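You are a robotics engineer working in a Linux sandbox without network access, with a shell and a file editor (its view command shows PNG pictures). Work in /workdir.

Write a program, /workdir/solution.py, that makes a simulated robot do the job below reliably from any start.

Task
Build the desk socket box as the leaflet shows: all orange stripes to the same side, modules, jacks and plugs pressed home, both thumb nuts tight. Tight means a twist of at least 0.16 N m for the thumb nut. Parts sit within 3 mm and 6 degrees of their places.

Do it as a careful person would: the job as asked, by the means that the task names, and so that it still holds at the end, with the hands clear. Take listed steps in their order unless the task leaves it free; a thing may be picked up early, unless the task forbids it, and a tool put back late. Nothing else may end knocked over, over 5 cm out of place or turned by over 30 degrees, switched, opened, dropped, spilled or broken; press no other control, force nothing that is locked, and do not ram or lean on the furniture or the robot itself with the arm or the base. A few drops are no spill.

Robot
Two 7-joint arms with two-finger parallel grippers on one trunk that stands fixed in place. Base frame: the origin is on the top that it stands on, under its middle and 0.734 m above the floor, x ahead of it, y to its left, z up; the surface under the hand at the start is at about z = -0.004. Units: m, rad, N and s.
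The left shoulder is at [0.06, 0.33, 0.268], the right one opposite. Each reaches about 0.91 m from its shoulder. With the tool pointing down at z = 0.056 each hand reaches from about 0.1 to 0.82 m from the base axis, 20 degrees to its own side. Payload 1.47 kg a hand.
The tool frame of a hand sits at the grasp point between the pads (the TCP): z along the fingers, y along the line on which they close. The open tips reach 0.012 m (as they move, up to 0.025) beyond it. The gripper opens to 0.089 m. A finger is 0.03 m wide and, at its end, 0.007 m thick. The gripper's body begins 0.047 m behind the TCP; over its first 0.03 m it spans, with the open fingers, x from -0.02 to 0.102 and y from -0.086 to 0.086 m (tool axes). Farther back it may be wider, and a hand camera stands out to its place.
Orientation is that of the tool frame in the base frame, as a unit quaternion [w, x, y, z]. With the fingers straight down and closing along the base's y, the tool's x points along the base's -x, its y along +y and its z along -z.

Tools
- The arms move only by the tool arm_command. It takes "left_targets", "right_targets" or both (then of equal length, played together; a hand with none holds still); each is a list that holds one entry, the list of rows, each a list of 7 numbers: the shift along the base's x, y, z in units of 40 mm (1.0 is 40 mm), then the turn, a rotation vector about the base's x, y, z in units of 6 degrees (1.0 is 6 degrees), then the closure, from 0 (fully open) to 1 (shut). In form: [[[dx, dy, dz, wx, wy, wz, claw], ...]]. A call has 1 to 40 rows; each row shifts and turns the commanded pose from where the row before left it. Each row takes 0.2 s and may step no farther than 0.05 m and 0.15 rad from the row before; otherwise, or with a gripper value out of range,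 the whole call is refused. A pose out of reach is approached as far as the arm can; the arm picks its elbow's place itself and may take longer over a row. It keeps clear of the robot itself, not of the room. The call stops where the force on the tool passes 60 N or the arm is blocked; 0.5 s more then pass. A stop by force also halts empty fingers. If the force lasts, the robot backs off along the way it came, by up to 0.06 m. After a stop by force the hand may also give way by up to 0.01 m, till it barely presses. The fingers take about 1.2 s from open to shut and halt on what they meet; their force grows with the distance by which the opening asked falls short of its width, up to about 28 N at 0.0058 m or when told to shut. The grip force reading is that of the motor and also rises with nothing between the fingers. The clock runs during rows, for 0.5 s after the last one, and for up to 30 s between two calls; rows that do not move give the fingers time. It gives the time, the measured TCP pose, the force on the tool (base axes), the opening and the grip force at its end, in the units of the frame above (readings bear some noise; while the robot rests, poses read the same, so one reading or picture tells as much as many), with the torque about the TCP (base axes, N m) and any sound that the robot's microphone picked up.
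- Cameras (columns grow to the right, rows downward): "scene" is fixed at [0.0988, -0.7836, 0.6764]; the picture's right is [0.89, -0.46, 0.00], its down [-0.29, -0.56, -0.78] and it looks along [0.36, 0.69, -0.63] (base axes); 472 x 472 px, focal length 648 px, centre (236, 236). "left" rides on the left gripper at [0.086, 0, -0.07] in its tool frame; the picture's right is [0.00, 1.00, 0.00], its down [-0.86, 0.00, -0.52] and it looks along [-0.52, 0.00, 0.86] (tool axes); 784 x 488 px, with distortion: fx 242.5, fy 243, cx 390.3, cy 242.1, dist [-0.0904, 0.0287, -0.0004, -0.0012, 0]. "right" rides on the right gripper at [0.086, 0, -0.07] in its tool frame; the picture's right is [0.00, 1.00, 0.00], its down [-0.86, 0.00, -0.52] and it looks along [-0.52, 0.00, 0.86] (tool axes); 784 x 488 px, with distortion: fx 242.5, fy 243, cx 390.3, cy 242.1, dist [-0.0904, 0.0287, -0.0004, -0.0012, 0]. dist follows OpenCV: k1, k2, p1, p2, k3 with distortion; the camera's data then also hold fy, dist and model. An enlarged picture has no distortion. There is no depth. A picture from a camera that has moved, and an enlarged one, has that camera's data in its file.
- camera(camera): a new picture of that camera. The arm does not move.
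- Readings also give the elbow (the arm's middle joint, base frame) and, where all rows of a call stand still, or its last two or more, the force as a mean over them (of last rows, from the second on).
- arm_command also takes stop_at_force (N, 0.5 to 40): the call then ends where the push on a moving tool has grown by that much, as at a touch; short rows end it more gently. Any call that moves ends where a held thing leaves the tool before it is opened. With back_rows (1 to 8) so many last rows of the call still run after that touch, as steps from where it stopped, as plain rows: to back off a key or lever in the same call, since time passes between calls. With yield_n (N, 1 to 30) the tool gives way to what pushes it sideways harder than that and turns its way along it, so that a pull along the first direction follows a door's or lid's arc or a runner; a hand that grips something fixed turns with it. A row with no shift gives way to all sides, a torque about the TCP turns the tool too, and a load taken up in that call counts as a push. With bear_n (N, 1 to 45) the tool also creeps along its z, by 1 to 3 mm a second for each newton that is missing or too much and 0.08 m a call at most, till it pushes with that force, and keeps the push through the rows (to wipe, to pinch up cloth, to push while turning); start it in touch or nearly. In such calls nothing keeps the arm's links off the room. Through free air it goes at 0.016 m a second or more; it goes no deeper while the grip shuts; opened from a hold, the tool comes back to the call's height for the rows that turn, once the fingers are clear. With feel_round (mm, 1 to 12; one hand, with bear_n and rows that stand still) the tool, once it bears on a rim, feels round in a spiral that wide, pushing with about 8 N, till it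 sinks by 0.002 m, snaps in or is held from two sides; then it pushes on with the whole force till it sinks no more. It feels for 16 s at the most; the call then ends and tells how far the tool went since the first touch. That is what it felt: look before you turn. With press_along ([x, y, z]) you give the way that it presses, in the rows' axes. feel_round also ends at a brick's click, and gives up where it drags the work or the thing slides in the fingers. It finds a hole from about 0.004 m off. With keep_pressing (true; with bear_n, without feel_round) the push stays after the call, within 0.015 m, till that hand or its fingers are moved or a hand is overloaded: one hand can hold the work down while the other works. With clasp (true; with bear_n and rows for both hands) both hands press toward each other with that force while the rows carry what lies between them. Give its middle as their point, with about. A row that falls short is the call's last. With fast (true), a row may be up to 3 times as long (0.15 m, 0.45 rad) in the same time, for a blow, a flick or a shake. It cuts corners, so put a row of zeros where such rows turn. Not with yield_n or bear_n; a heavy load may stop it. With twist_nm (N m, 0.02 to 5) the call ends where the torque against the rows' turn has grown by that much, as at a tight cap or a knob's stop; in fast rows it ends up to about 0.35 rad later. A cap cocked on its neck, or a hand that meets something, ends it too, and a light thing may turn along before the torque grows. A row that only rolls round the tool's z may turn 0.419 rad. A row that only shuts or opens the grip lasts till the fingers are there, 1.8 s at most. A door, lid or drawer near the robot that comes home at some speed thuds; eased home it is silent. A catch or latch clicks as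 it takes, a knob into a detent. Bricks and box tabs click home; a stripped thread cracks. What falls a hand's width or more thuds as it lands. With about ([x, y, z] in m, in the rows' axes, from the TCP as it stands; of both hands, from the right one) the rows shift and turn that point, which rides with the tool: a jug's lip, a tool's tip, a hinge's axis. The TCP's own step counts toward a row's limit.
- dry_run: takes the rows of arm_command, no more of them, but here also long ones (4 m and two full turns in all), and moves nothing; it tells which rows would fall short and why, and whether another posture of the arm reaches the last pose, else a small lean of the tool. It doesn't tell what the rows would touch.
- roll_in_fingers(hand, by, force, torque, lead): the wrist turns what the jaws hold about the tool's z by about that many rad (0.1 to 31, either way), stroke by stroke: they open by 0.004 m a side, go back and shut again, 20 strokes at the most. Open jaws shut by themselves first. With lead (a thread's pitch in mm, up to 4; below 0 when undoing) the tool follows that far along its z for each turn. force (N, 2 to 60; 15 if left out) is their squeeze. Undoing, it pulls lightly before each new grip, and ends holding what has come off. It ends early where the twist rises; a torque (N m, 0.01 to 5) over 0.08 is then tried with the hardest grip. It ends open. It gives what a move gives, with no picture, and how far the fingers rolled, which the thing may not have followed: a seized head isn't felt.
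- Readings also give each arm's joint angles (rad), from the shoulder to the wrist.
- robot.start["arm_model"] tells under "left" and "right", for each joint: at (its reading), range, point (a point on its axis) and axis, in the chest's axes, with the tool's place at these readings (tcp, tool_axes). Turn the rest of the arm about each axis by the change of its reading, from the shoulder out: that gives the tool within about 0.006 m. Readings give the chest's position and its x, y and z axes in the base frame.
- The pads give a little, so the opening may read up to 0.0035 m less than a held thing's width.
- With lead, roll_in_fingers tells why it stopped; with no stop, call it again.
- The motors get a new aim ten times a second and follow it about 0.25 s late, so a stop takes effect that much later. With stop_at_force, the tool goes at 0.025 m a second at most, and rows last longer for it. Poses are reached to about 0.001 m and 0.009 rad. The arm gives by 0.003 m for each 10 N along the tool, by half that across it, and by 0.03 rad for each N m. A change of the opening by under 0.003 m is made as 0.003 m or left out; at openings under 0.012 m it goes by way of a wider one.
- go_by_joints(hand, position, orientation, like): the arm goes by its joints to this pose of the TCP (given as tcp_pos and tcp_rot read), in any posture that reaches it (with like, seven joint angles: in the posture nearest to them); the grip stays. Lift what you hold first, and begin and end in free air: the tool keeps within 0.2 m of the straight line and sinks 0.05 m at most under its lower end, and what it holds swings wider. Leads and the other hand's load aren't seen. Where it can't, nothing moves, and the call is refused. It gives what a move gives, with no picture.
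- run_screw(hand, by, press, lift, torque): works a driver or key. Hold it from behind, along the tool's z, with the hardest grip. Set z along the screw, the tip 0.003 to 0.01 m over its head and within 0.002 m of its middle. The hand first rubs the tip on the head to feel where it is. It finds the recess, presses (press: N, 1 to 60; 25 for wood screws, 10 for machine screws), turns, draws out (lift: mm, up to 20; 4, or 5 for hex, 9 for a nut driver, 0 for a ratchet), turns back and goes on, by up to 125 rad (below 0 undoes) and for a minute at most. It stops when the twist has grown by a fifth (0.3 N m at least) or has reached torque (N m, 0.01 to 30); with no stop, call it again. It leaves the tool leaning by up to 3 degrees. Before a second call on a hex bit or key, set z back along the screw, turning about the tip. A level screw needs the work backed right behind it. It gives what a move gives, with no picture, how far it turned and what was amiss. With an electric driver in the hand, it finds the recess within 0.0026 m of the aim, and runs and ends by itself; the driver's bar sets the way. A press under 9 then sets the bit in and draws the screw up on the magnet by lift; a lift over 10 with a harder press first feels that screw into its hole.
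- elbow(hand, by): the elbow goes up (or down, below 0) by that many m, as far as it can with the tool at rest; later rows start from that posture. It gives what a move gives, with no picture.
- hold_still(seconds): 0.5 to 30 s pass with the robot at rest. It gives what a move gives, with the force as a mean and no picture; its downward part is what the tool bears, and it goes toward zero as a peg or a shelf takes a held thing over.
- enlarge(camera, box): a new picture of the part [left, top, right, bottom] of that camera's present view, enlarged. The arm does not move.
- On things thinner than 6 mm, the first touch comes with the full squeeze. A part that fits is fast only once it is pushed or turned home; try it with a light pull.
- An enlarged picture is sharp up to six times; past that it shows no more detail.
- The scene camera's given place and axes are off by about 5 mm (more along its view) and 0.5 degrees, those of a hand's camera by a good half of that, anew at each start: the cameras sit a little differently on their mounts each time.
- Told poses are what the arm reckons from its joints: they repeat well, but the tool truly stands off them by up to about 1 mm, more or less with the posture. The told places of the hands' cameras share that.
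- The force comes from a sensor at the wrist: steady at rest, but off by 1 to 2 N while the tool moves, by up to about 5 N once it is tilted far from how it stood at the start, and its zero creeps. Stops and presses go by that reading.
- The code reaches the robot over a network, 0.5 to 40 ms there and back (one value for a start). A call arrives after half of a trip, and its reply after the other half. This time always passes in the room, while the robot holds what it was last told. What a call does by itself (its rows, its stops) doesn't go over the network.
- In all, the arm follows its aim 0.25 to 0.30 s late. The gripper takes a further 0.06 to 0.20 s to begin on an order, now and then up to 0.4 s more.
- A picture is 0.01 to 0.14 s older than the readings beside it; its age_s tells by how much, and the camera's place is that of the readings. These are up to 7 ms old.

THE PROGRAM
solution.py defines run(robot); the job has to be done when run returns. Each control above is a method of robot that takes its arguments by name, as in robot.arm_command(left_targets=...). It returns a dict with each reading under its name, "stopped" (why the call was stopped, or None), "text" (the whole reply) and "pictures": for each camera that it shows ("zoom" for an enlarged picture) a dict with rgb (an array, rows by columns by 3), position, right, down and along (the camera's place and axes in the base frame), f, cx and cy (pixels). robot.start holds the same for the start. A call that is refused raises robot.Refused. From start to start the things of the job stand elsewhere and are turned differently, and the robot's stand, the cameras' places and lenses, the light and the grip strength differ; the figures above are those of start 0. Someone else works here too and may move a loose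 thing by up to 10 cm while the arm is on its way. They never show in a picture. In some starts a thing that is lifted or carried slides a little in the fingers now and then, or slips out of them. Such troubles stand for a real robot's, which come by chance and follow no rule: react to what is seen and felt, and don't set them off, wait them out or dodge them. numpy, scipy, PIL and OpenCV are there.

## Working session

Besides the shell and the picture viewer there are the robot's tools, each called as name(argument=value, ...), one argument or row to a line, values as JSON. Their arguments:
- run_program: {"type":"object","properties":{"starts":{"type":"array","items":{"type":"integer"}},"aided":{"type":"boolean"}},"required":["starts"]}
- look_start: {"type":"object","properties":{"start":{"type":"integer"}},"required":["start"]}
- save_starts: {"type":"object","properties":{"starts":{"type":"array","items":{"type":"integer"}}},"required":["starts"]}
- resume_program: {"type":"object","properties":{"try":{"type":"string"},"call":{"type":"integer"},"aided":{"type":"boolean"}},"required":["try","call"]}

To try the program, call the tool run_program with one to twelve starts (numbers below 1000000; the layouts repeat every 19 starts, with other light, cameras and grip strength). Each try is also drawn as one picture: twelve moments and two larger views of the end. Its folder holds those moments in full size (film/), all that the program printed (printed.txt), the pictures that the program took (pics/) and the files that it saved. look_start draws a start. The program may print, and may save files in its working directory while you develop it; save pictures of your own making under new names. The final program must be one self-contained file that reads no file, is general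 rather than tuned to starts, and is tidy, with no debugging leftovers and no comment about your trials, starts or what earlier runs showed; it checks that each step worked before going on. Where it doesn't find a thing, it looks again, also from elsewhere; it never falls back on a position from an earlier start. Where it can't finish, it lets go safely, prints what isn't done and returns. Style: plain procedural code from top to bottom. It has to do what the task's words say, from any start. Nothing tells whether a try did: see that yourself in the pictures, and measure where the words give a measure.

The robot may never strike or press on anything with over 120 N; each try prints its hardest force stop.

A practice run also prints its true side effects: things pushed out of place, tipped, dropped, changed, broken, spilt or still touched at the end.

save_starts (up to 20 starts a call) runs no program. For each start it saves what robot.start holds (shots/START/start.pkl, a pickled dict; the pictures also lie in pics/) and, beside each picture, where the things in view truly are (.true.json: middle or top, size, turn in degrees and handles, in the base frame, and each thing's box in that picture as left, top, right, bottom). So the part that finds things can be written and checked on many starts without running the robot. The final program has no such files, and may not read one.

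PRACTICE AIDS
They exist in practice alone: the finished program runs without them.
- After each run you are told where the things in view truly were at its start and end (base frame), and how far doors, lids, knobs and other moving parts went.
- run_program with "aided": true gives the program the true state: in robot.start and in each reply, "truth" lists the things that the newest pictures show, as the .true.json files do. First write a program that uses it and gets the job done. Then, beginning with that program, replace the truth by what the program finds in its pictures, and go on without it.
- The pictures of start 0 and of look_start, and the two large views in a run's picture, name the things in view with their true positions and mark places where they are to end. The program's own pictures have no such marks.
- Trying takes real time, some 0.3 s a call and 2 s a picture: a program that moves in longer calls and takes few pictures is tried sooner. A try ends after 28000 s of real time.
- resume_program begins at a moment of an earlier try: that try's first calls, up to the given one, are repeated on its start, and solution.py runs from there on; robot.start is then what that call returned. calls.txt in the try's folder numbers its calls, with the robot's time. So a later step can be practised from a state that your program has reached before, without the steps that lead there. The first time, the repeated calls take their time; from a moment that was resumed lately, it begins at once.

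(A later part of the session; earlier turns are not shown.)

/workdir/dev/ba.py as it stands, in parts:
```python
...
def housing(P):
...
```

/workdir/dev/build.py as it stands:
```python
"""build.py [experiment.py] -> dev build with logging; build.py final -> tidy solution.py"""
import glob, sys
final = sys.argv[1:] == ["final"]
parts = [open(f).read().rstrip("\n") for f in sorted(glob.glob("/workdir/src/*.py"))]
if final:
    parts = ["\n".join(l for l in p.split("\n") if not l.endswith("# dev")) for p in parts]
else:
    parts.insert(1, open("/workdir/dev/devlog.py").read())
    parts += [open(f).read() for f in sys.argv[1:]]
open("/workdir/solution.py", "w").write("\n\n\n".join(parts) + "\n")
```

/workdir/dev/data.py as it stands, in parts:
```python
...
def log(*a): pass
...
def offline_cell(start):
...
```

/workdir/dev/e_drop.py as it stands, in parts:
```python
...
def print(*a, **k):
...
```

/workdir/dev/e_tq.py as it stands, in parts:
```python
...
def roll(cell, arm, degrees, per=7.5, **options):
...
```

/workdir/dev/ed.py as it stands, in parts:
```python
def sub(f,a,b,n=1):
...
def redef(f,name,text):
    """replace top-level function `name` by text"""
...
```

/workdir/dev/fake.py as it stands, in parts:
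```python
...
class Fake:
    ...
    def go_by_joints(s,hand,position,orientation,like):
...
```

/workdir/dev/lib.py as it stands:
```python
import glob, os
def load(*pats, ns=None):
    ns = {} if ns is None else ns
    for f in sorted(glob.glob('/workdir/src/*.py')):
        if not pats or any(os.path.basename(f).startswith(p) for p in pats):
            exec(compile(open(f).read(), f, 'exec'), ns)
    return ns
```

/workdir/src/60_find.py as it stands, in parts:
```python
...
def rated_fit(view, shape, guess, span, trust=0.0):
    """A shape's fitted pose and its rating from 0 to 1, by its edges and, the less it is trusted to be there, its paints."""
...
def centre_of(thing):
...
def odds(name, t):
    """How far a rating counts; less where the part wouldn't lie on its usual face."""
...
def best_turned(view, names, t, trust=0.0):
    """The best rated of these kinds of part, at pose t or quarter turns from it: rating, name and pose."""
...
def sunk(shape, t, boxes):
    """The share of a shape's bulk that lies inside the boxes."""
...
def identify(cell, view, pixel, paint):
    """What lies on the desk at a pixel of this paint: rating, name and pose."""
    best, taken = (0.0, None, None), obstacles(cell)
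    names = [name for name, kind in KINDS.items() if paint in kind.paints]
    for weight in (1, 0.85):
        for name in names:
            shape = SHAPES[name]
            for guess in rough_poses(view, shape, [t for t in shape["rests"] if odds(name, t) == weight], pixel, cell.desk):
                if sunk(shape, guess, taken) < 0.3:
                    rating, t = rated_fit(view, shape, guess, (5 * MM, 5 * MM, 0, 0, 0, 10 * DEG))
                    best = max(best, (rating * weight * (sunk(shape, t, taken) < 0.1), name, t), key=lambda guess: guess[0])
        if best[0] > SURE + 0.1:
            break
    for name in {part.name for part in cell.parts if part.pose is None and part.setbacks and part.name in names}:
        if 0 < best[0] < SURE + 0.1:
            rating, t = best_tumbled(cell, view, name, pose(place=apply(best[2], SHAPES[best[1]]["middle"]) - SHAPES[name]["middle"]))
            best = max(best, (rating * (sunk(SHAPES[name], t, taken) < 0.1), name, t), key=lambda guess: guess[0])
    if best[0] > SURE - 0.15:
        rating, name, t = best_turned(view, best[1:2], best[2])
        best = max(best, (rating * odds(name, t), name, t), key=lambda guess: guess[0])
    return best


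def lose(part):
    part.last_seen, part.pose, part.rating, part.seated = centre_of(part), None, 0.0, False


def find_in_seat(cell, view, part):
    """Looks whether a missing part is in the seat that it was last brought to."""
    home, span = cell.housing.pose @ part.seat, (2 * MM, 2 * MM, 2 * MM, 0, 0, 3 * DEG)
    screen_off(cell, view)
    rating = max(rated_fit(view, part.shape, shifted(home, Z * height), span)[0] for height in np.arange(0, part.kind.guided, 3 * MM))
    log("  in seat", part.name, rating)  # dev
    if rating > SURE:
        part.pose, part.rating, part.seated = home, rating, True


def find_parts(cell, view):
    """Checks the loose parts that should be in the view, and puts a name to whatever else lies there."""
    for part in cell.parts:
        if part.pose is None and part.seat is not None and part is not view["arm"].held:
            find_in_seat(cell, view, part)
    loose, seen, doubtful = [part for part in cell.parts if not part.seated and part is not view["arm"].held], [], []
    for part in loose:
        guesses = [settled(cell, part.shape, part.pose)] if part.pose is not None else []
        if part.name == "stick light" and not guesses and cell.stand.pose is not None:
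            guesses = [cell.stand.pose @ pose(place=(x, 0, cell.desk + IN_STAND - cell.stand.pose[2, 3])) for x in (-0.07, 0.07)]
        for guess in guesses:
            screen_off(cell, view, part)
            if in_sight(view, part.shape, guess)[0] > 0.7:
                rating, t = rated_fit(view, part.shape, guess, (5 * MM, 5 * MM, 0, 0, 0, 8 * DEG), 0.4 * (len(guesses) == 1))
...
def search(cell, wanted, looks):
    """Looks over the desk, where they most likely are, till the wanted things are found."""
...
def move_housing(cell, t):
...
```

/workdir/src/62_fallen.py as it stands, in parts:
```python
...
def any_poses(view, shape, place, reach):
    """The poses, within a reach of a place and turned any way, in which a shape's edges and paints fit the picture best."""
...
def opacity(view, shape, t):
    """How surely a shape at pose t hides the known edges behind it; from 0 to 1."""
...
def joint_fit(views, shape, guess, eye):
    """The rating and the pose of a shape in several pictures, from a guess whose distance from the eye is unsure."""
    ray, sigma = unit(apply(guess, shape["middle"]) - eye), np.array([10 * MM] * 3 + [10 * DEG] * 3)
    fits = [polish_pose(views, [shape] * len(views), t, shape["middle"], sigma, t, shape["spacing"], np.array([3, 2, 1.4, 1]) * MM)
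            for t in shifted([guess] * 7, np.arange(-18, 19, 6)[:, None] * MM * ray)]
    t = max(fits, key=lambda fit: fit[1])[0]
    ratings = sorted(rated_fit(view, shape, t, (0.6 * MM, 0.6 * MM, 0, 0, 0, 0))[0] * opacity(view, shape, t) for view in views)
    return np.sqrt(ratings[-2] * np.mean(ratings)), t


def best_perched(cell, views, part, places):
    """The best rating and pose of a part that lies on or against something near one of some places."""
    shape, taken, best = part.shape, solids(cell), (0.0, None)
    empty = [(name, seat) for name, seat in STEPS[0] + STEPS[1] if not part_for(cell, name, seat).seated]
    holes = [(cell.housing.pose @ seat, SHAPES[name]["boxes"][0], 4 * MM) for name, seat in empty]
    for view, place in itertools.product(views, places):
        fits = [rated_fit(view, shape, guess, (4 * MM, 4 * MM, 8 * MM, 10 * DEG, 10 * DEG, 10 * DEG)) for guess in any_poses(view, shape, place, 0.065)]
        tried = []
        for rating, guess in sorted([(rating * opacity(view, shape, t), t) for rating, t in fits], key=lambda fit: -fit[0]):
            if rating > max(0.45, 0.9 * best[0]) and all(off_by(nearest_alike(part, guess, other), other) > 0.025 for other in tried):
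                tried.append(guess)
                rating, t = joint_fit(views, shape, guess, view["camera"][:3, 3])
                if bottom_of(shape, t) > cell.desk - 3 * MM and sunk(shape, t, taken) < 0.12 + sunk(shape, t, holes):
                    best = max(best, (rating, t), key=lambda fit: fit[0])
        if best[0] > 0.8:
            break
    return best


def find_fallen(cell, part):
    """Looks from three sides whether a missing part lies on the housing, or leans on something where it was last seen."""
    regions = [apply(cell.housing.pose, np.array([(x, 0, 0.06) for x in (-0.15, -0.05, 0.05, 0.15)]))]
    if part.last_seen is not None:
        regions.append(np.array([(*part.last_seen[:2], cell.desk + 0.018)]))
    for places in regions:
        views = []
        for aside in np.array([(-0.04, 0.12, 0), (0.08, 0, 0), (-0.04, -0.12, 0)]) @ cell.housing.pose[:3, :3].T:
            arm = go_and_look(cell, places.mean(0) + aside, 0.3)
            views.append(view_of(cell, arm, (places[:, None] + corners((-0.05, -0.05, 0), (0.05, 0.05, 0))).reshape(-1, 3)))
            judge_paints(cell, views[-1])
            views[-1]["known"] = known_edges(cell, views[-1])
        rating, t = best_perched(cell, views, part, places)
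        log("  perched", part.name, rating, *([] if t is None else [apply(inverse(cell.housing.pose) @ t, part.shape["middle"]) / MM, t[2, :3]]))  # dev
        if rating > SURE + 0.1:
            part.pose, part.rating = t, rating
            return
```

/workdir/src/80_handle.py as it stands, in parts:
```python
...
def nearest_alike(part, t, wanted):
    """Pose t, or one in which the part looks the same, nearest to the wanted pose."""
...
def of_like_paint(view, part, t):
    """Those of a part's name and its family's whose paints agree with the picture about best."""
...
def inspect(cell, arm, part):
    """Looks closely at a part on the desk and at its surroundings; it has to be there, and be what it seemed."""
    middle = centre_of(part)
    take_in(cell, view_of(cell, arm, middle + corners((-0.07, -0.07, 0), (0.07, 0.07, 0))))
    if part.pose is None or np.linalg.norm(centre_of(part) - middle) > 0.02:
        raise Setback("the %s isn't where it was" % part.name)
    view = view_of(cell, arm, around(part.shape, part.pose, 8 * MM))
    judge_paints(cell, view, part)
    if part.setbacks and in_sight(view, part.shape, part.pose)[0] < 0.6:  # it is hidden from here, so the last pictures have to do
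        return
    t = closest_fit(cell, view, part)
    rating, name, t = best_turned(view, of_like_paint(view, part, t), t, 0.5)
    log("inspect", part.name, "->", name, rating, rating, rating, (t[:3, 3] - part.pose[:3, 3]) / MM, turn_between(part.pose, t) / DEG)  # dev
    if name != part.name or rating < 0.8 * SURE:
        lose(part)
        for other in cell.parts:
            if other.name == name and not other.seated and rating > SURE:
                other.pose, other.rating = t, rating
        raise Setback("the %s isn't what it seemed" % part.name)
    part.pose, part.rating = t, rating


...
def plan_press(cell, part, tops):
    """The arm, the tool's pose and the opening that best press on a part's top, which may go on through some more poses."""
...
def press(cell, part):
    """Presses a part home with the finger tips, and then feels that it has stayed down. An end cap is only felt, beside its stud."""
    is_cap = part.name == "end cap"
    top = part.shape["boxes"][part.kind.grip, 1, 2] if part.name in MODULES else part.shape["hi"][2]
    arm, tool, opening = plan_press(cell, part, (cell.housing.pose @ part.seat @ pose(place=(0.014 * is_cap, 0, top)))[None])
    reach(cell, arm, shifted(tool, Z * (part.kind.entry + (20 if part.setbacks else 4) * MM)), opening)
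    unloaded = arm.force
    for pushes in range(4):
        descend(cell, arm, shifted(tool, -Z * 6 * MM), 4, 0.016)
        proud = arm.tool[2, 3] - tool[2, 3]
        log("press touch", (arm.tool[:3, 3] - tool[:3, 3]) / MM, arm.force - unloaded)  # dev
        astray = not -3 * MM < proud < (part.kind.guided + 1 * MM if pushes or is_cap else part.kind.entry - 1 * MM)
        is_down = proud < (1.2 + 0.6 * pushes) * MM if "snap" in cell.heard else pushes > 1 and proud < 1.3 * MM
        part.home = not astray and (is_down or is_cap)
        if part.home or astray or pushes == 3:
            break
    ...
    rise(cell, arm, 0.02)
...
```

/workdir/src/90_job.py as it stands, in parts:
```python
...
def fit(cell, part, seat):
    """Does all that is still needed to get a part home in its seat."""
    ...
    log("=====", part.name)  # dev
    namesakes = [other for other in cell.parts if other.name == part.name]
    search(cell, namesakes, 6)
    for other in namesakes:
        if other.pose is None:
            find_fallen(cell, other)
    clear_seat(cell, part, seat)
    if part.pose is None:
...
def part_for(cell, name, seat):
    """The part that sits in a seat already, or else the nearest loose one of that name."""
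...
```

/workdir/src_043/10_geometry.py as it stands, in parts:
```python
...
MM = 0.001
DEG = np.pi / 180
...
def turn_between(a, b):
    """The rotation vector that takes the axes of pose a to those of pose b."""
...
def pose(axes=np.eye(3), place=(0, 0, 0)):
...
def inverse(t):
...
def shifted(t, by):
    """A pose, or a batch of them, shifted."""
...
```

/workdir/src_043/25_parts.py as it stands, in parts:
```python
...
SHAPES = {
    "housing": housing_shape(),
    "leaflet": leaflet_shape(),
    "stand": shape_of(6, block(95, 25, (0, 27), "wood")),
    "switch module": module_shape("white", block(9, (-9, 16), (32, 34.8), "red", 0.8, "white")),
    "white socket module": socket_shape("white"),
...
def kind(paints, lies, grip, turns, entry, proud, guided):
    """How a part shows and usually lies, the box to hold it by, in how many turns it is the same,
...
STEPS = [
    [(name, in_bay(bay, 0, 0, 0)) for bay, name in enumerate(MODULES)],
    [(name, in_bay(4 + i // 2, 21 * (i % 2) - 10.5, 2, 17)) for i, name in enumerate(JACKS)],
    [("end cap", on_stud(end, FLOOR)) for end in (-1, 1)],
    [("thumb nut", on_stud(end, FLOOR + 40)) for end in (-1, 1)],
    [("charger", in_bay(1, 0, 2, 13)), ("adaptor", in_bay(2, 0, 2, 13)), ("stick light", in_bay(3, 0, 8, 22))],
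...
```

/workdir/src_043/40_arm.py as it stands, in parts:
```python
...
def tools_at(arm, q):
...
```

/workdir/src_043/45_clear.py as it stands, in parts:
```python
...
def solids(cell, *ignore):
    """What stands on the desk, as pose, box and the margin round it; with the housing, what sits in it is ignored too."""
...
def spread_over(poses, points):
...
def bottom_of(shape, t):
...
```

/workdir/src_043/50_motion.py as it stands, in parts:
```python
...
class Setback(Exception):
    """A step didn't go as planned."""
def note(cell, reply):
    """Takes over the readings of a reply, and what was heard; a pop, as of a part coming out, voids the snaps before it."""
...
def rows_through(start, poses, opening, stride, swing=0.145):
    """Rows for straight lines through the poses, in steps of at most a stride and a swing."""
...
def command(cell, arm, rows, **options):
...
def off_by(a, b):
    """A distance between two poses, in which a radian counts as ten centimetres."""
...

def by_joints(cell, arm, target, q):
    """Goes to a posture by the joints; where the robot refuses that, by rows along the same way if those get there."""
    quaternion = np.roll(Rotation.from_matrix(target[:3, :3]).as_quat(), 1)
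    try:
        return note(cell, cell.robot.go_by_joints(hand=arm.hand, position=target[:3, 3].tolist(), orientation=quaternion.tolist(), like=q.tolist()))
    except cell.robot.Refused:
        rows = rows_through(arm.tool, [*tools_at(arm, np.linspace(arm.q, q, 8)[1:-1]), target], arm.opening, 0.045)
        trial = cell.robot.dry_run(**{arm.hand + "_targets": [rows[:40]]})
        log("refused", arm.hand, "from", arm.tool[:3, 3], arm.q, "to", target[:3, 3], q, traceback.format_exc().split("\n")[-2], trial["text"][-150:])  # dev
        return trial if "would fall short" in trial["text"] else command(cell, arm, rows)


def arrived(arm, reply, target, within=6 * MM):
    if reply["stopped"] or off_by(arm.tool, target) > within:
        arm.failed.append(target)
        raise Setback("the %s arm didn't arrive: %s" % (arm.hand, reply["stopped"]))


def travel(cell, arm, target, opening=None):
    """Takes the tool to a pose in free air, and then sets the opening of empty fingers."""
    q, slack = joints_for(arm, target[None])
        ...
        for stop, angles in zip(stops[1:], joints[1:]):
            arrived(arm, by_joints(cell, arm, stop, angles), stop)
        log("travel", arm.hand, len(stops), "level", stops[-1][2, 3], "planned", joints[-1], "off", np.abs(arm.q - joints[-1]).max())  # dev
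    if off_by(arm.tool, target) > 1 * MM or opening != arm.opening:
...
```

```bash
cd /workdir && sed -n 1,46p src/45_clear.py; sed -n 69,92p src/45_clear.py; sed -n 122,150p src/45_clear.py
```

```text
# ---------------------------------------------------------------- keeping clear

def tip_of(opening):
    """How far the finger tips reach beyond the TCP."""
    return np.sqrt(0.055 ** 2 - (opening / 2 - 0.00895) ** 2) - 0.03004


def hand_balls(opening):
    """Middles and radii of balls that cover a hand, in its tool frame."""
    tip, half = tip_of(opening) / MM, opening / 2 / MM
    side = [(x, half + 3.5, tip - z, 3.5) for x in np.linspace(-12.5, 12.5, 7) for z in (3.5, 8)]
    side += [(x, half + 6.5, tip - z, 6.5) for x in (-9.5, 0, 9.5) for z in (16.5, 24, 32, 40)]
    side += [(0, half + 12, tip - 47, 13), (0, half + 26, tip - 61, 15), (0, half / 2 + 30.5, tip / 2 - 76, 15)]
    side += [(2, 28, -71, 24), (0, 17, -105, 36), (-38, 10, -95, 20)]
    middle = [(2, 0, -71, 24), (88, 0, -78, 21), (66, 0, -95, 13), (46, 0, -108, 14), (0, 0, -140, 42), (0, 0, -175, 43)]
    balls = np.vstack([side, np.multiply(side, (1, -1, 1, 1)), middle]) * MM
    return balls[:, :3], balls[:, 3]


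def hand_screens(opening):
    """Boxes of the fingers and the gripper's body, which hide things from its camera."""
    tip, half = tip_of(opening), opening / 2
    side = np.array([[(-0.016, half, tip - 0.012), (0.016, half + 0.007, tip)],
                     [(-0.016, half, tip - 0.045), (0.016, half + 0.013, tip - 0.010)],
                     [(-0.016, half + 0.003, tip - 0.080), (0.016, half + 0.040, tip - 0.040)]])
    return np.vstack([side, np.sort(side * (1, -1, 1), 1), [[(-0.025, -0.055, -0.09), (0.027, 0.055, -0.046)]]])


def link_balls(arm, q):
    link, middle, radius = arm.balls
    frames = joint_frames(arm, q)[:, link]
    return np.einsum("nbij,bj->nbi", frames[..., :3, :3], middle) + frames[..., :3, 3], radius


def box_at(place, half):
    return np.array([np.subtract(place, half), np.add(place, half)])


def fixtures():
    """The robot's own mast and the feet of its arms: pose, box and the margin round it."""
    mast = pose(turn(-Y * 0.24), (0, 0, 0.1))
    feet = [(np.eye(4), box_at((0.052, y, -0.01), (0.087, 0.065, 0.01)), 3 * MM) for y in (-0.33, 0.33)]
    return feet + [(np.eye(4), box_at((0, 0, 0), (0.005, 0.005, 0.02)), 0.052), (mast, box_at((0, 0, 0.4), (0, 0, 0.4)), 0.035),
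                   (np.eye(4), box_at((-0.02, 0, 0.088), (0.1, 0.027, 0.014)), 7 * MM)]


def desk_top(cell, margin):
    return np.eye(4), box_at((0, 0, cell.desk - 1), (2, 2, 1)), margin


def arm_solids(arm, q):
    """The room that the robot keeps free round an arm."""
    links, radii = link_balls(arm, q[None])
    hand = [(apply(tools_at(arm, q[None])[0], np.array([0.02, 0, z])), 0.1) for z in (-0.05, -0.15)]
    upper = [(middle, 0.13) for middle in links[0, :6:2]]
    return [(np.eye(4), box_at(middle, 0), radius + 0.04) for middle, radius in [*zip(links[0], radii), *hand, *upper]]


def other_of(cell, arm):
    return cell.arms[cell.arms[0] is arm]


def parking_spots(arm):
    return np.array([pose(turn(Z * yaw) @ DOWN, (0.22, 0.63 * arm.side, 0.3)) for yaw in np.arange(0, 360, 30) * DEG])


def parked_solids(arm):
    return arm_solids(arm, joints_for(arm, parking_spots(arm)[:1])[0][0])


def hand_gaps(tools, opening, boxes, most=0.02):
    middles, radii = hand_balls(opening)
    return np.minimum(*[gaps(tools, middles[part], radii[part], boxes, most) for part in (radii < 0.01, radii > 0.01)])


def arm_gaps(arm, q, boxes):
    """The gaps of the wrist and the forearm's end; the rest of the arm can't meet anything."""
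    middles, radii = link_balls(arm, q)
    return ball_gaps(middles[:, 10:].transpose(2, 0, 1), radii[10:], boxes, 0.05)


def hull_points(shape):
    return np.vstack([corners(*box) for box in shape["boxes"]])


def bottom_of(shape, t):
    return apply(t, hull_points(shape))[:, 2].min()


def top_of(shape, t):
    return apply(t, hull_points(shape))[:, 2].max()


def load_gaps(tools, shape, in_hand, boxes):
    hull = np.vstack([list(itertools.product(*np.linspace(*box, 3).T)) for box in shape["boxes"]])
    return gaps(tools, apply(in_hand, hull), 0, boxes)
```

```bash
cd /workdir && cat > dev/rf.py <<'EOF'
exec(open('/workdir/dev/data.py').read())
import re
c=offline_cell(0); rows=[]
for f in sorted(glob.glob('/workdir/runs/%s_*/log.txt'%sys.argv[1])):
    L=open(f).read().split('\n')
    for i,l in enumerate(L):
        if ' refused ' in l:
            v=[np.array(x.split(),float) for x in re.findall(r'\[([^\]]*)\]',l)[:4]]
            off=[float(x.split()[-1]) for x in L[i:i+6] if ' travel ' in x][:1] or [-1]
            arm=c.arms['right' in l[:30]]; q=np.linspace(v[1],v[3],30); T=tools_at(arm,q)
            r=np.linalg.norm((T[:,:3,3]-arm.shoulder)[:,:2],axis=1); cam=spread_over(T,np.array([[.088,0,-.078]]))[:,0]; rc=np.linalg.norm((cam-arm.shoulder)[:,:2],axis=1)
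            rows.append((rc.min(),'%s %s %s r %.2f %.2f min %.2f cam %.2f z %.2f %.2f dq7 %.1f maxq4 %.2f q5 %.1f q6 %.1f..%.1f lean %d off %.2f'%(f.split('/')[3][1:3]+'_'+f.split('/')[3][9:],l[:4],arm.hand[0],r[0],r[-1],r.min(),rc.min(),v[0][2],v[2][2],v[3][6]-v[1][6],q[:,3].max(),np.abs(q[:,4]).max(),q[:,5].min(),q[:,5].max(),np.arccos(-T[:,2,2].max())/DEG,off[0])))
for r in sorted(rows): print(r[1])
EOF
python3 dev/rf.py '04[2345]' | awk 'NR%3==0 || NR>54'
```

```text
42_70 1407 r r 0.20 0.32 min 0.20 cam 0.17 z 0.14 0.11 dq7 -4.9 maxq4 2.88 q5 0.4 q6 0.9..1.2 lean 20 off 1.49
43_93  818 l r 0.21 0.28 min 0.21 cam 0.19 z 0.13 0.15 dq7 -4.5 maxq4 2.81 q5 0.5 q6 1.0..1.2 lean 25 off 1.26
42_78  773 r r 0.22 0.26 min 0.21 cam 0.21 z 0.15 0.12 dq7 4.7 maxq4 2.82 q5 0.5 q6 1.0..1.2 lean 25 off 1.30
44_97 1599 r r 0.22 0.27 min 0.21 cam 0.21 z 0.15 0.12 dq7 4.7 maxq4 2.81 q5 0.5 q6 1.0..1.2 lean 25 off 1.30
42_80 1499 r r 0.21 0.45 min 0.21 cam 0.25 z 0.11 0.37 dq7 -1.5 maxq4 2.83 q5 0.6 q6 1.2..1.5 lean 44 off 0.05
45_106  431 r r 0.37 0.26 min 0.26 cam 0.25 z 0.12 0.15 dq7 4.6 maxq4 2.73 q5 0.4 q6 1.0..1.1 lean 20 off 0.44
42_81  849 l r 0.54 0.33 min 0.33 cam 0.33 z 0.11 0.11 dq7 3.2 maxq4 2.67 q5 1.6 q6 0.6..0.9 lean 50 off 0.24
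44_102 2438 l r 0.42 0.44 min 0.42 cam 0.34 z 0.10 0.15 dq7 -3.5 maxq4 2.64 q5 1.5 q6 0.5..1.5 lean 50 off 0.44
44_99  850 r r 0.41 0.46 min 0.41 cam 0.36 z 0.12 0.20 dq7 -3.8 maxq4 2.58 q5 1.1 q6 0.6..1.4 lean 60 off 0.30
44_100 1162 r r 0.37 0.67 min 0.37 cam 0.38 z 0.23 0.11 dq7 -3.7 maxq4 2.39 q5 1.9 q6 0.7..1.2 lean 64 off 0.41
42_55  656 l r 0.39 0.45 min 0.39 cam 0.39 z 0.10 0.11 dq7 3.4 maxq4 2.43 q5 1.0 q6 1.0..1.1 lean 50 off 0.31
43_94  763 r r 0.30 0.58 min 0.30 cam 0.39 z 0.11 0.12 dq7 -2.7 maxq4 2.62 q5 1.5 q6 1.0..1.2 lean 69 off 0.01
45_105 3745 r r 0.60 0.30 min 0.30 cam 0.41 z 0.10 0.17 dq7 2.8 maxq4 2.40 q5 1.7 q6 1.0..1.3 lean 70 off 0.25
45_103 2973 l r 0.41 0.49 min 0.41 cam 0.41 z 0.11 0.22 dq7 3.6 maxq4 2.13 q5 1.0 q6 1.3..1.5 lean 69 off 0.14
44_96 2018 l r 0.58 0.42 min 0.42 cam 0.43 z 0.11 0.15 dq7 -3.2 maxq4 2.57 q5 1.8 q6 0.3..0.8 lean 46 off 0.08
44_97 1187 l r 0.45 0.42 min 0.42 cam 0.43 z 0.13 0.10 dq7 3.2 maxq4 1.87 q5 0.8 q6 1.3..1.7 lean 69 off 0.33
43_87  483 r r 0.64 0.51 min 0.51 cam 0.44 z 0.11 0.11 dq7 -3.4 maxq4 2.29 q5 1.8 q6 0.4..0.6 lean 50 off 0.12
42_56 1492 r r 0.66 0.37 min 0.37 cam 0.46 z 0.10 0.21 dq7 2.8 maxq4 2.15 q5 1.7 q6 1.0..1.4 lean 69 off 0.27
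45_107 2621 r r 0.43 0.47 min 0.43 cam 0.47 z 0.11 0.12 dq7 -3.3 maxq4 2.19 q5 1.0 q6 1.1..1.4 lean 65 off 0.28
43_92  602 r r 0.54 0.50 min 0.50 cam 0.47 z 0.11 0.11 dq7 3.3 maxq4 2.19 q5 1.4 q6 0.8..0.8 lean 49 off 0.23
45_109 1350 l r 0.62 0.48 min 0.48 cam 0.47 z 0.11 0.22 dq7 4.5 maxq4 2.15 q5 1.0 q6 0.2..1.3 lean 55 off 0.85
44_96 1857 r r 0.78 0.48 min 0.48 cam 0.48 z 0.12 0.18 dq7 -4.3 maxq4 1.59 q5 1.1 q6 0.3..1.6 lean 45 off 0.68
42_46  552 r r 0.52 0.46 min 0.46 cam 0.48 z 0.11 0.14 dq7 3.4 maxq4 1.82 q5 0.6 q6 1.1..1.9 lean 64 off 0.72
45_108 1548 r r 0.47 0.73 min 0.47 cam 0.49 z 0.20 0.12 dq7 -3.4 maxq4 2.03 q5 1.8 q6 0.8..1.2 lean 69 off 0.72
42_46  463 r r 0.48 0.66 min 0.48 cam 0.50 z 0.11 0.21 dq7 -3.0 maxq4 2.10 q5 1.5 q6 0.7..1.0 lean 60 off 0.59
44_97 1026 r r 0.48 0.65 min 0.48 cam 0.50 z 0.13 0.14 dq7 -4.3 maxq4 1.53 q5 0.5 q6 0.9..2.1 lean 64 off 0.84
45_108 1445 l r 0.56 0.51 min 0.50 cam 0.50 z 0.14 0.20 dq7 4.4 maxq4 2.00 q5 1.0 q6 0.9..1.6 lean 41 off 0.78
43_92  710 r r 0.62 0.57 min 0.57 cam 0.52 z 0.11 0.12 dq7 3.6 maxq4 2.00 q5 1.5 q6 0.7..0.7 lean 54 off 0.35
43_93 1398 r r 0.76 0.53 min 0.53 cam 0.52 z 0.10 0.16 dq7 -4.2 maxq4 1.50 q5 1.2 q6 0.2..1.6 lean 45 off 0.62
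42_48  670 r r 0.45 0.79 min 0.45 cam 0.53 z 0.37 0.11 dq7 2.2 maxq4 1.73 q5 0.8 q6 0.8..1.5 lean 40 off 0.16
42_48  573 r r 0.56 0.76 min 0.56 cam 0.56 z 0.29 0.11 dq7 4.6 maxq4 1.46 q5 0.7 q6 0.3..1.9 lean 50 off 0.69
45_103 1179 r r 0.52 0.65 min 0.52 cam 0.57 z 0.11 0.11 dq7 3.4 maxq4 1.98 q5 2.1 q6 0.7..1.1 lean 65 off 0.51
44_98 1995 r r 0.78 0.59 min 0.59 cam 0.59 z 0.11 0.18 dq7 -4.1 maxq4 1.36 q5 1.0 q6 0.3..1.7 lean 45 off 0.73
42_77  559 r r 0.76 0.69 min 0.69 cam 0.62 z 0.11 0.11 dq7 3.2 maxq4 1.57 q5 1.3 q6 0.3..0.7 lean 49 off 0.43
43_93  746 r r 0.80 0.70 min 0.70 cam 0.63 z 0.13 0.14 dq7 0.2 maxq4 1.49 q5 1.2 q6 0.3..0.8 lean 50 off 0.65
45_108 1152 r r 0.73 0.74 min 0.73 cam 0.63 z 0.11 0.12 dq7 -0.5 maxq4 1.58 q5 1.6 q6 0.2..0.4 lean 50 off 0.65
45_104 1228 r r 0.75 0.77 min 0.75 cam 0.70 z 0.17 0.10 dq7 0.1 maxq4 1.41 q5 1.6 q6 0.4..1.1 lean 55 off 0.96
```

```bash
cd /workdir && dev/T 045_start108 1759 1850 120 all | grep -E "blob black.*(cap|module|adaptor) 0\.[3-9]|\{p" | cut -c1-70 | head -30; dev/T 045_start109 1561 1600 120 all | grep -E "blob black.*(cap|module|adaptor) 0\.[3-9]|\{p|check end" | cut -c1-70 | head -20
```

```text
1762.4 housing [321.81 -1.22 -3.26] [-0.25 0.1 -85.45] 0.89 {p221}
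1769.5 housing [321.53 -1.07 -3.39] [0.06 -0.14 -85.35] 0.89 {p222}
1784.6 in seat end cap 0.31 {p223}
1784.6 blob black [148. 152.] end cap 0.38
1784.6 blob black [420. 388.] end cap 0.30
1784.6 blob black [412. 332.] adaptor 0.41
1784.6 blob black [424. 284.] end cap 0.40
1792.5 in seat end cap 0.38 {p224}
1792.5 blob black [488. 204.] end cap 0.78
1792.5 blob black [440. 268.] end cap 0.33
1804.5 in seat end cap 0.0 {p225}
1810.7 in seat end cap 0.0 {p226}
1815.7 in seat end cap 0.12 {p227}
1815.7 blob black [660. 196.] end cap 0.37
1815.7 blob black [780. 192.] end cap 0.45
1825.3 in seat end cap 0.0 {p228}
1830.2 in seat end cap 0.0 {p229}
1833.7 in seat end cap 0.0 {p230}
1837.8 in seat end cap 0.11 {p231}
1847.3 in seat end cap 0.0 {p232}
1566.1 housing [271.20 -93.33 -6.52] [0.15 0.05 -75.21] 0.87 {p192}
1572.7 housing [270.80 -93.71 -6.48] [-0.19 0.21 -75.22] 0.81 {p193}
1582.4 in seat end cap 0.22 {p194}
1582.4 check end cap 0.07
1582.4 blob black [364. 312.] end cap 0.61
1582.4 blob black [340. 348.] end cap 0.39
1593.8 in seat end cap 0.0 {p195}
1598.7 in seat end cap 0.24 {p196}
1598.7 check end cap 0.55
1598.7 blob black [356. 368.] end cap 0.31
```

```bash
cd /workdir && dev/V 045_start108 2 0.9 223 224 045_start109 194 196; dev/T 045_start108 1672 1760 130 all | grep -E "cap" | grep -v "in seat" | grep -vE "blob.* 0\.[0-3]" | cut -c1-110; dev/T 045_start108 1850 1935 130 all | grep -E "cap" | grep -v "in seat" | grep -vE "blob.* 0\.[0-3]" | cut -c1-110
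```

```text
1672.4 SETBACK DROPPED end cap
1673.5 STATE setback end cap call 871
1682.7 search ['end cap'] [0.291 0.165 0.012]
1696.1 blob black [388. 344.] end cap 0.49
1696.1 search ['end cap'] [0.262 -0.255 0.012]
1707.3 search ['end cap'] [0.41 0.405 0.012]
1714.7 blob black [632. 348.] end cap 0.48
1714.7 blob black [24. 344.] end cap 0.48
1714.7 search ['end cap'] [0.38 -0.555 0.012]
1727.0 check end cap 0.96
1727.0 search ['end cap'] [0.173 -0.015 0.012]
1732.1 blob black [696. 412.] end cap 0.94
1735.3 ===== end cap
1735.3 plan end cap 0.57 direct 0.57 here 0.10 there 0.41
1741.5 check end cap 0.82 {p218}
1741.5 inspect end cap -> end cap 0.84 0.84 0.84 [0.07 0.08 -0.03] [0.03 0.09 -0.01] {p219}
1748.3 gripped end cap 66.0 of 65.8 off [0.30 0.18 -0.14] [-0.34 -0.1 0.28] [-0.7 0.1 -0.3] 27.7
1749.7 load end cap 0.86 [0.01 -0.03 0.05] [-0.07 -0.21 -0.00] or 0.90 [-0.02 -0.05 0.09] -0.26 {p220}
1759.7 SETBACK DROPPED end cap
1850.8 ===== end cap
1850.8 search ['end cap', 'end cap'] [0.291 0.165 0.012]
1853.9 blob black [592. 56.] end cap 0.42
1853.9 blob black [588. 60.] end cap 0.40
1853.9 blob black [356. 320.] end cap 0.47
1853.9 search ['end cap', 'end cap'] [0.291 0.165 0.012]
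1864.0 blob black [580. 64.] end cap 0.43
1864.0 blob black [584. 64.] end cap 0.42
1864.0 blob black [588. 64.] end cap 0.41
1864.0 blob black [356. 320.] end cap 0.49
1864.0 search ['end cap'] [0.291 -0.315 0.012]
1880.1 search ['end cap'] [0.469 -0.105 0.012]
1885.5 search ['end cap'] [0.232 -0.615 0.012]
1890.1 search ['end cap'] [0.498 0.555 0.012]
1894.2 blob black [80. 412.] end cap 0.70
1911.1 STATE done end cap call 974
1912.7 ===== end cap
1912.7 plan end cap 6.56 direct inf here 0.46 there 0.18
1919.7 check end cap 0.67 {p239}
1919.7 inspect end cap -> end cap 0.65 0.65 0.65 [0.04 0.02 0.22] [0.07 -0.30 -0.04] {p240}
1932.9 gripped end cap 66.0 of 65.8 off [-0.10 0.06 -0.33] [0.06 -0.15 0.01] [0.1 -0.4 0.5] 26.8
1934.3 load end cap 0.93 [-0.44 0.00 -0.36] [-0.07 -0.07 0.03] or 0.91 [-0.52 -0.01 -0.32] -0.11 {p241}
```

View /workdir/v/a.png

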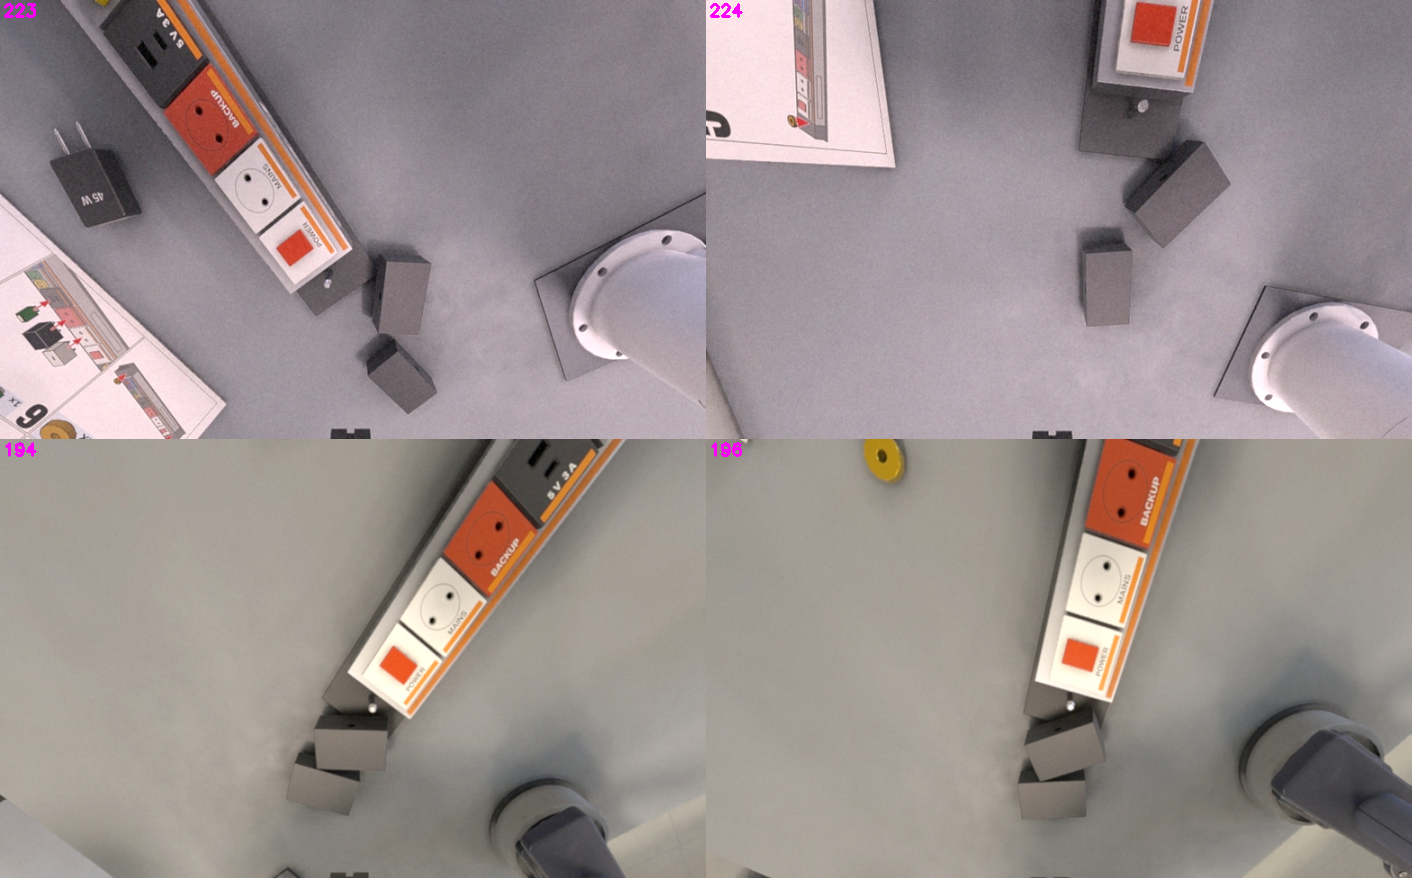

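```bash
cd /workdir && cat > /tmp/e4.py <<'EOF'
exec(open('/workdir/dev/ed.py').read())
redef('60', 'find_in_seat', '')
sub('60', '''    for part in cell.parts:
        if part.pose is None and part.seat is not None and part is not view["arm"].held:
            find_in_seat(cell, view, part)
''', '')
redef('60', 'lose', '''def lose(part):
    if part.seated:
        part.seat = None
    part.last_seen, part.pose, part.rating, part.seated = centre_of(part), None, 0.0, False
''')
sub('60', '''SHAPES[best[1]]["middle"]) - SHAPES[name]["middle"]))''', '''SHAPES[best[1]]["middle"]) - SHAPES[name]["middle"]), 0.35)''')

sub('62', '(0.6 * MM, 0.6 * MM, 0, 0, 0, 0))[0]', '(0.6 * MM, 0.6 * MM, 0, 0, 0, 0), 0.3)[0]')
redef('62', 'best_perched', '''def best_perched(cell, views, part, places):
    """The best rating and pose of a part that lies in its seat, or on or against something near one of some places."""
    shape, taken, best = part.shape, solids(cell), (0.0, None)
    empty = [(name, seat) for name, seat in STEPS[0] + STEPS[1] if not part_for(cell, name, seat).seated]
    holes = [(cell.housing.pose @ seat, SHAPES[name]["boxes"][0], 4 * MM) for name, seat in empty]
    in_seat = [shifted(cell.housing.pose @ part.seat, Z * z) for z in np.arange(0, part.kind.entry, 6 * MM) if part.seat is not None]
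    for view, place in itertools.product(views, places):
        span, tried = (4 * MM, 4 * MM, 8 * MM, 10 * DEG, 10 * DEG, 10 * DEG), []
        fits = [rated_fit(view, shape, guess, span, 0.3) for guess in any_poses(view, shape, place, 0.065) + in_seat]
        for rating, guess in sorted([(rating * opacity(view, shape, t), t) for rating, t in fits], key=lambda fit: -fit[0]):
            if rating > max(0.45, 0.9 * best[0]) and all(off_by(nearest_alike(part, guess, other), other) > 0.025 for other in tried):
                tried.append(guess)
                rating, t = joint_fit(views, shape, guess, view["camera"][:3, 3])
                if bottom_of(shape, t) > cell.desk - 3 * MM and sunk(shape, t, taken) < 0.12 + sunk(shape, t, holes):
                    best = max(best, (rating, t), key=lambda fit: fit[0])
        if best[0] > 0.8:
            break
    return best


def is_in_seat(cell, part):
    """Whether a part stands squarely in the seat that it was last brought to, deep enough to be pressed or screwed home."""
    home = cell.housing.pose @ part.seat
    t = inverse(home) @ nearest_alike(part, part.pose, home)
    return t[2, 3] < part.kind.guided + 2 * MM and np.linalg.norm(t[:2, 3]) < 3 * MM and np.linalg.norm(turn_between(pose(), t)) < 6 * DEG
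''')
sub('62', '''            part.pose, part.rating = t, rating
            return
''', '''            part.pose, part.rating = t, rating
            part.seated = part.seat is not None and is_in_seat(cell, part)
            return move_housing(cell, cell.housing.pose)
''')

sub('80', '''    rating, name, t = best_turned(view, of_like_paint(view, part, t), t, 0.5)
''', '''    rating, name, t = best_turned(view, of_like_paint(view, part, t) if odds(part.name, t) == 1 else [part.name], t, 0.5)
''')
sub('80', '''    arm, tool, opening = plan_press(cell, part, (cell.housing.pose @ part.seat @ pose(place=(0.014 * is_cap, 0, top)))[None])
''', '''    points = [(0.019, 0, top), (0.019, 0, top - 8 * MM)] if is_cap else [Z * top]
    arm, tool, opening = plan_press(cell, part, np.array([cell.housing.pose @ part.seat @ pose(place=point) for point in points]))
''')

sub('90', '''    namesakes = [other for other in cell.parts if other.name == part.name]
    search(cell, namesakes, 6)
    for other in namesakes:
        if other.pose is None:
            find_fallen(cell, other)
''', '''    wanted = [other for other in cell.parts if other is part or other.setbacks]
    search(cell, wanted, 6)
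    for other in wanted:
        if other.pose is None:
            find_fallen(cell, other)
    if part_for(cell, part.name, seat) is not part:
        return
''')

redef('50', 'by_joints', '''def by_joints(cell, arm, target, q):
    """Goes to a posture by the joints; where the robot refuses that, half the way first, and a short way by rows."""
    quaternion = np.roll(Rotation.from_matrix(target[:3, :3]).as_quat(), 1)
    try:
        reply = note(cell, cell.robot.go_by_joints(hand=arm.hand, position=target[:3, 3].tolist(), orientation=quaternion.tolist(), like=q.tolist()))
    except cell.robot.Refused:
        log("refused", arm.hand, "from", arm.tool[:3, 3], arm.q, "to", target[:3, 3], q, traceback.format_exc().split("\\n")[-2])  # dev
        half = (arm.q + q) / 2
        if np.abs(q - arm.q).max() > 0.6:
            by_joints(cell, arm, tools_at(arm, half[None])[0], half)
            if np.abs(q - arm.q).max() < 1.6 * np.abs(q - half).max():
                return by_joints(cell, arm, target, q)
        rows = rows_through(arm.tool, [tools_at(arm, half[None])[0], target], arm.opening, 0.045)
        reply = cell.robot.dry_run(**{arm.hand + "_targets": [rows[:40]]})
        log("by rows", len(rows), reply["text"][-80:])  # dev
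        if "would fall short" not in reply["text"]:
            reply = command(cell, arm, rows)
    arrived(arm, reply, target)
''')
sub('50', '            arrived(arm, by_joints(cell, arm, stop, angles), stop)\n', '            by_joints(cell, arm, stop, angles)\n')
EOF
python3 /tmp/e4.py; python3 dev/build.py dev/e_drop.py; python3 dev/lint.py; grep -n "def pose" -A6 src/10_geometry.py; cat dev/devlog.py | head -60
```

```text
undefined set()
unused {'on_stud', 'jack_shape'}
21:def pose(axes=np.eye(3), place=(0, 0, 0)):
22-    t = np.eye(4)
23-    t[:3, :3], t[:3, 3] = axes, place
24-    return t
25-
26-
27-def inverse(t):
import os, pickle, time, traceback
np.set_printoptions(suppress=True, precision=3, linewidth=200)
DEV = dict(n=0, t=0.0, views=[], truth={}, out=None)
def log(*a):
    if DEV["out"] is None: DEV["out"] = open("log.txt", "a", buffering=1)
    if len(a) == 1 and isinstance(a[0], dict):
        r = a[0]; DEV["t"] = r["time"]; DEV["reply"] = r; DEV["n"] += 1
        for t in r.get("truth") or []: DEV["truth"][(t["name"], tuple(t["centre"]))] = t
        skip = ("hardest press", "stops so far", "time", "left_", "right_", "chest", "left joints", "right joints", "truth", "arm_model")
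        extra = [l for l in r["text"].split("\n") if l.strip() and not l.startswith(skip)]
        if extra and DEV["n"] > 1: print("%6.1f   >>" % DEV["t"], " | ".join(extra)[:500], file=DEV["out"])
        return
    print("%6.1f" % DEV["t"], *[round(float(v), 4) if isinstance(v, (float, np.floating)) else v for v in a], file=DEV["out"])
def keep(cell, arm, picture, view):
    n = len(DEV["views"]); view["n"] = n
    DEV["views"].append(n)
    meta = dict(hand=arm.hand, t=DEV["t"], width=arm.width, q=arm.q, tool=view["tool"], camera=view["camera"], told=arm.told_camera, desk=cell.desk, in_hand=arm.in_hand if arm.held else None, held=arm.held and arm.held.name, hand_camera=arm.camera,
                picture={k: v for k, v in picture.items() if k != "rgb"}, things=[(t.name, t.pose) for t in cell.things])
    os.makedirs("z", exist_ok=True); cv2.imwrite("z/%03d.jpg" % (n + 1), np.asarray(picture["rgb"])[..., ::-1], [cv2.IMWRITE_JPEG_QUALITY, 96, cv2.IMWRITE_JPEG_SAMPLING_FACTOR, cv2.IMWRITE_JPEG_SAMPLING_FACTOR_444])
    with open("views.pkl", "ab") as f: pickle.dump(meta, f)
    log("  picture", n + 1, arm.hand)
class Counted:
    """Counts the calls, so that a saved state names the call to resume from."""
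    def __init__(s, robot): s.robot = robot; s.start = robot.start; s.Refused = robot.Refused
    def __getattr__(s, name):
        def call(**k):
            r = getattr(s.robot, name)(**k)
            DEV["calls"] = DEV.get("calls", 0) + 1
            return r
        return call
def plain(v, cell):
    if isinstance(v, Record): return ("thing", cell.things.index(v))
    return v
def save_state(cell, tag):
    try: note(cell, cell.robot.hold_still(seconds=0.5))
    except Setback as e: log("SETBACK", e)
    d = dict(desk=cell.desk, things=[{k: plain(v, cell) for k, v in vars(t).items() if k not in ("shape", "kind")} for t in cell.things],
             arms=[{k: plain(v, cell) for k, v in vars(a).items()} for a in cell.arms], calls=DEV.get("calls", 0), t=DEV["t"], dice=cell.dice,
             extra={k: v for k, v in vars(cell).items() if k not in ("robot", "arms", "things", "parts", "housing", "leaflet", "stand", "dice", "desk")})
    for a in d["arms"]: a["lens"] = dict(a["lens"], rgb=np.zeros(np.shape(a["lens"]["rgb"])[:2] + (0,)))
    os.makedirs("state", exist_ok=True); pickle.dump(d, open("state/%04d.pkl" % d["calls"], "wb")); log("STATE", tag, "call", d["calls"])
def load_state(robot, path):
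    d = pickle.load(open(path, "rb")); st = pickle.load(open("/workdir/shots/0/start.pkl", "rb"))
    cell = new_cell(Record(start=st, Refused=robot.Refused)); cell.robot = Counted(robot); cell.desk = d["desk"]; cell.dice = d["dice"]; vars(cell).update(d["extra"])
    for o, v in zip(cell.things + cell.arms, d["things"] + d["arms"]):
        vars(o).update({k: cell.things[x[1]] if isinstance(x, tuple) and x[:1] == ("thing",) else x for k, x in v.items() if k not in ("margin", "balls")})
    DEV["calls"] = d["calls"]; DEV["t"] = d["t"]; DEV["has_home"] = "home" in d["things"][0]
    return cell
def resumed(robot):
    """The saved state that belongs to the moment that this run is resumed from, or None."""
    import glob
    st = robot.start
    if "time" not in st: return load_state(robot, "/workdir/" + open("/workdir/dev/resume.txt").read().strip())
    if st["time"] < 0.1: return None
    found = []
    for f in sorted(glob.glob("/workdir/runs/*/state/*.pkl"), reverse=True)[:2500]:
        d = pickle.load(open(f, "rb"))
        if abs(d["t"] - st["time"]) < 8.0: found.append((max(np.abs(a["q"] - st[a["hand"] + "_joint angles"]).max() for a in d["arms"]) + 0.02 * abs(d["t"] - st["time"]), f))
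    off, f = min(found)
    log("RESUMED", f, off, st["time"]); cell = load_state(robot, f); note(cell, st); return cell
```

```bash
cd /workdir && python3 - <<'EOF'
exec(open('/workdir/dev/ed.py').read())
sub('90', '''is not part:
        return
''', '''is not part:
        raise Setback("the other %s is nearer" % part.name)
''')
EOF
python3 dev/build.py dev/e_run.py; python3 dev/lint.py
timeout 300 python3 dev/fake.py 3 2>&1 | tail -3
```

```text
undefined set()
unused {'on_stud', 'jack_shape'}
At the phone module: can't make out the left fingers
At the switch module: can't make out the left fingers
Not done: switch module, white socket module, red socket module, charging module, data module, phone module, yellow jack, green jack, purple jack, red jack, end cap, end cap, thumb nut, thumb nut, charger, adaptor, stick light
```

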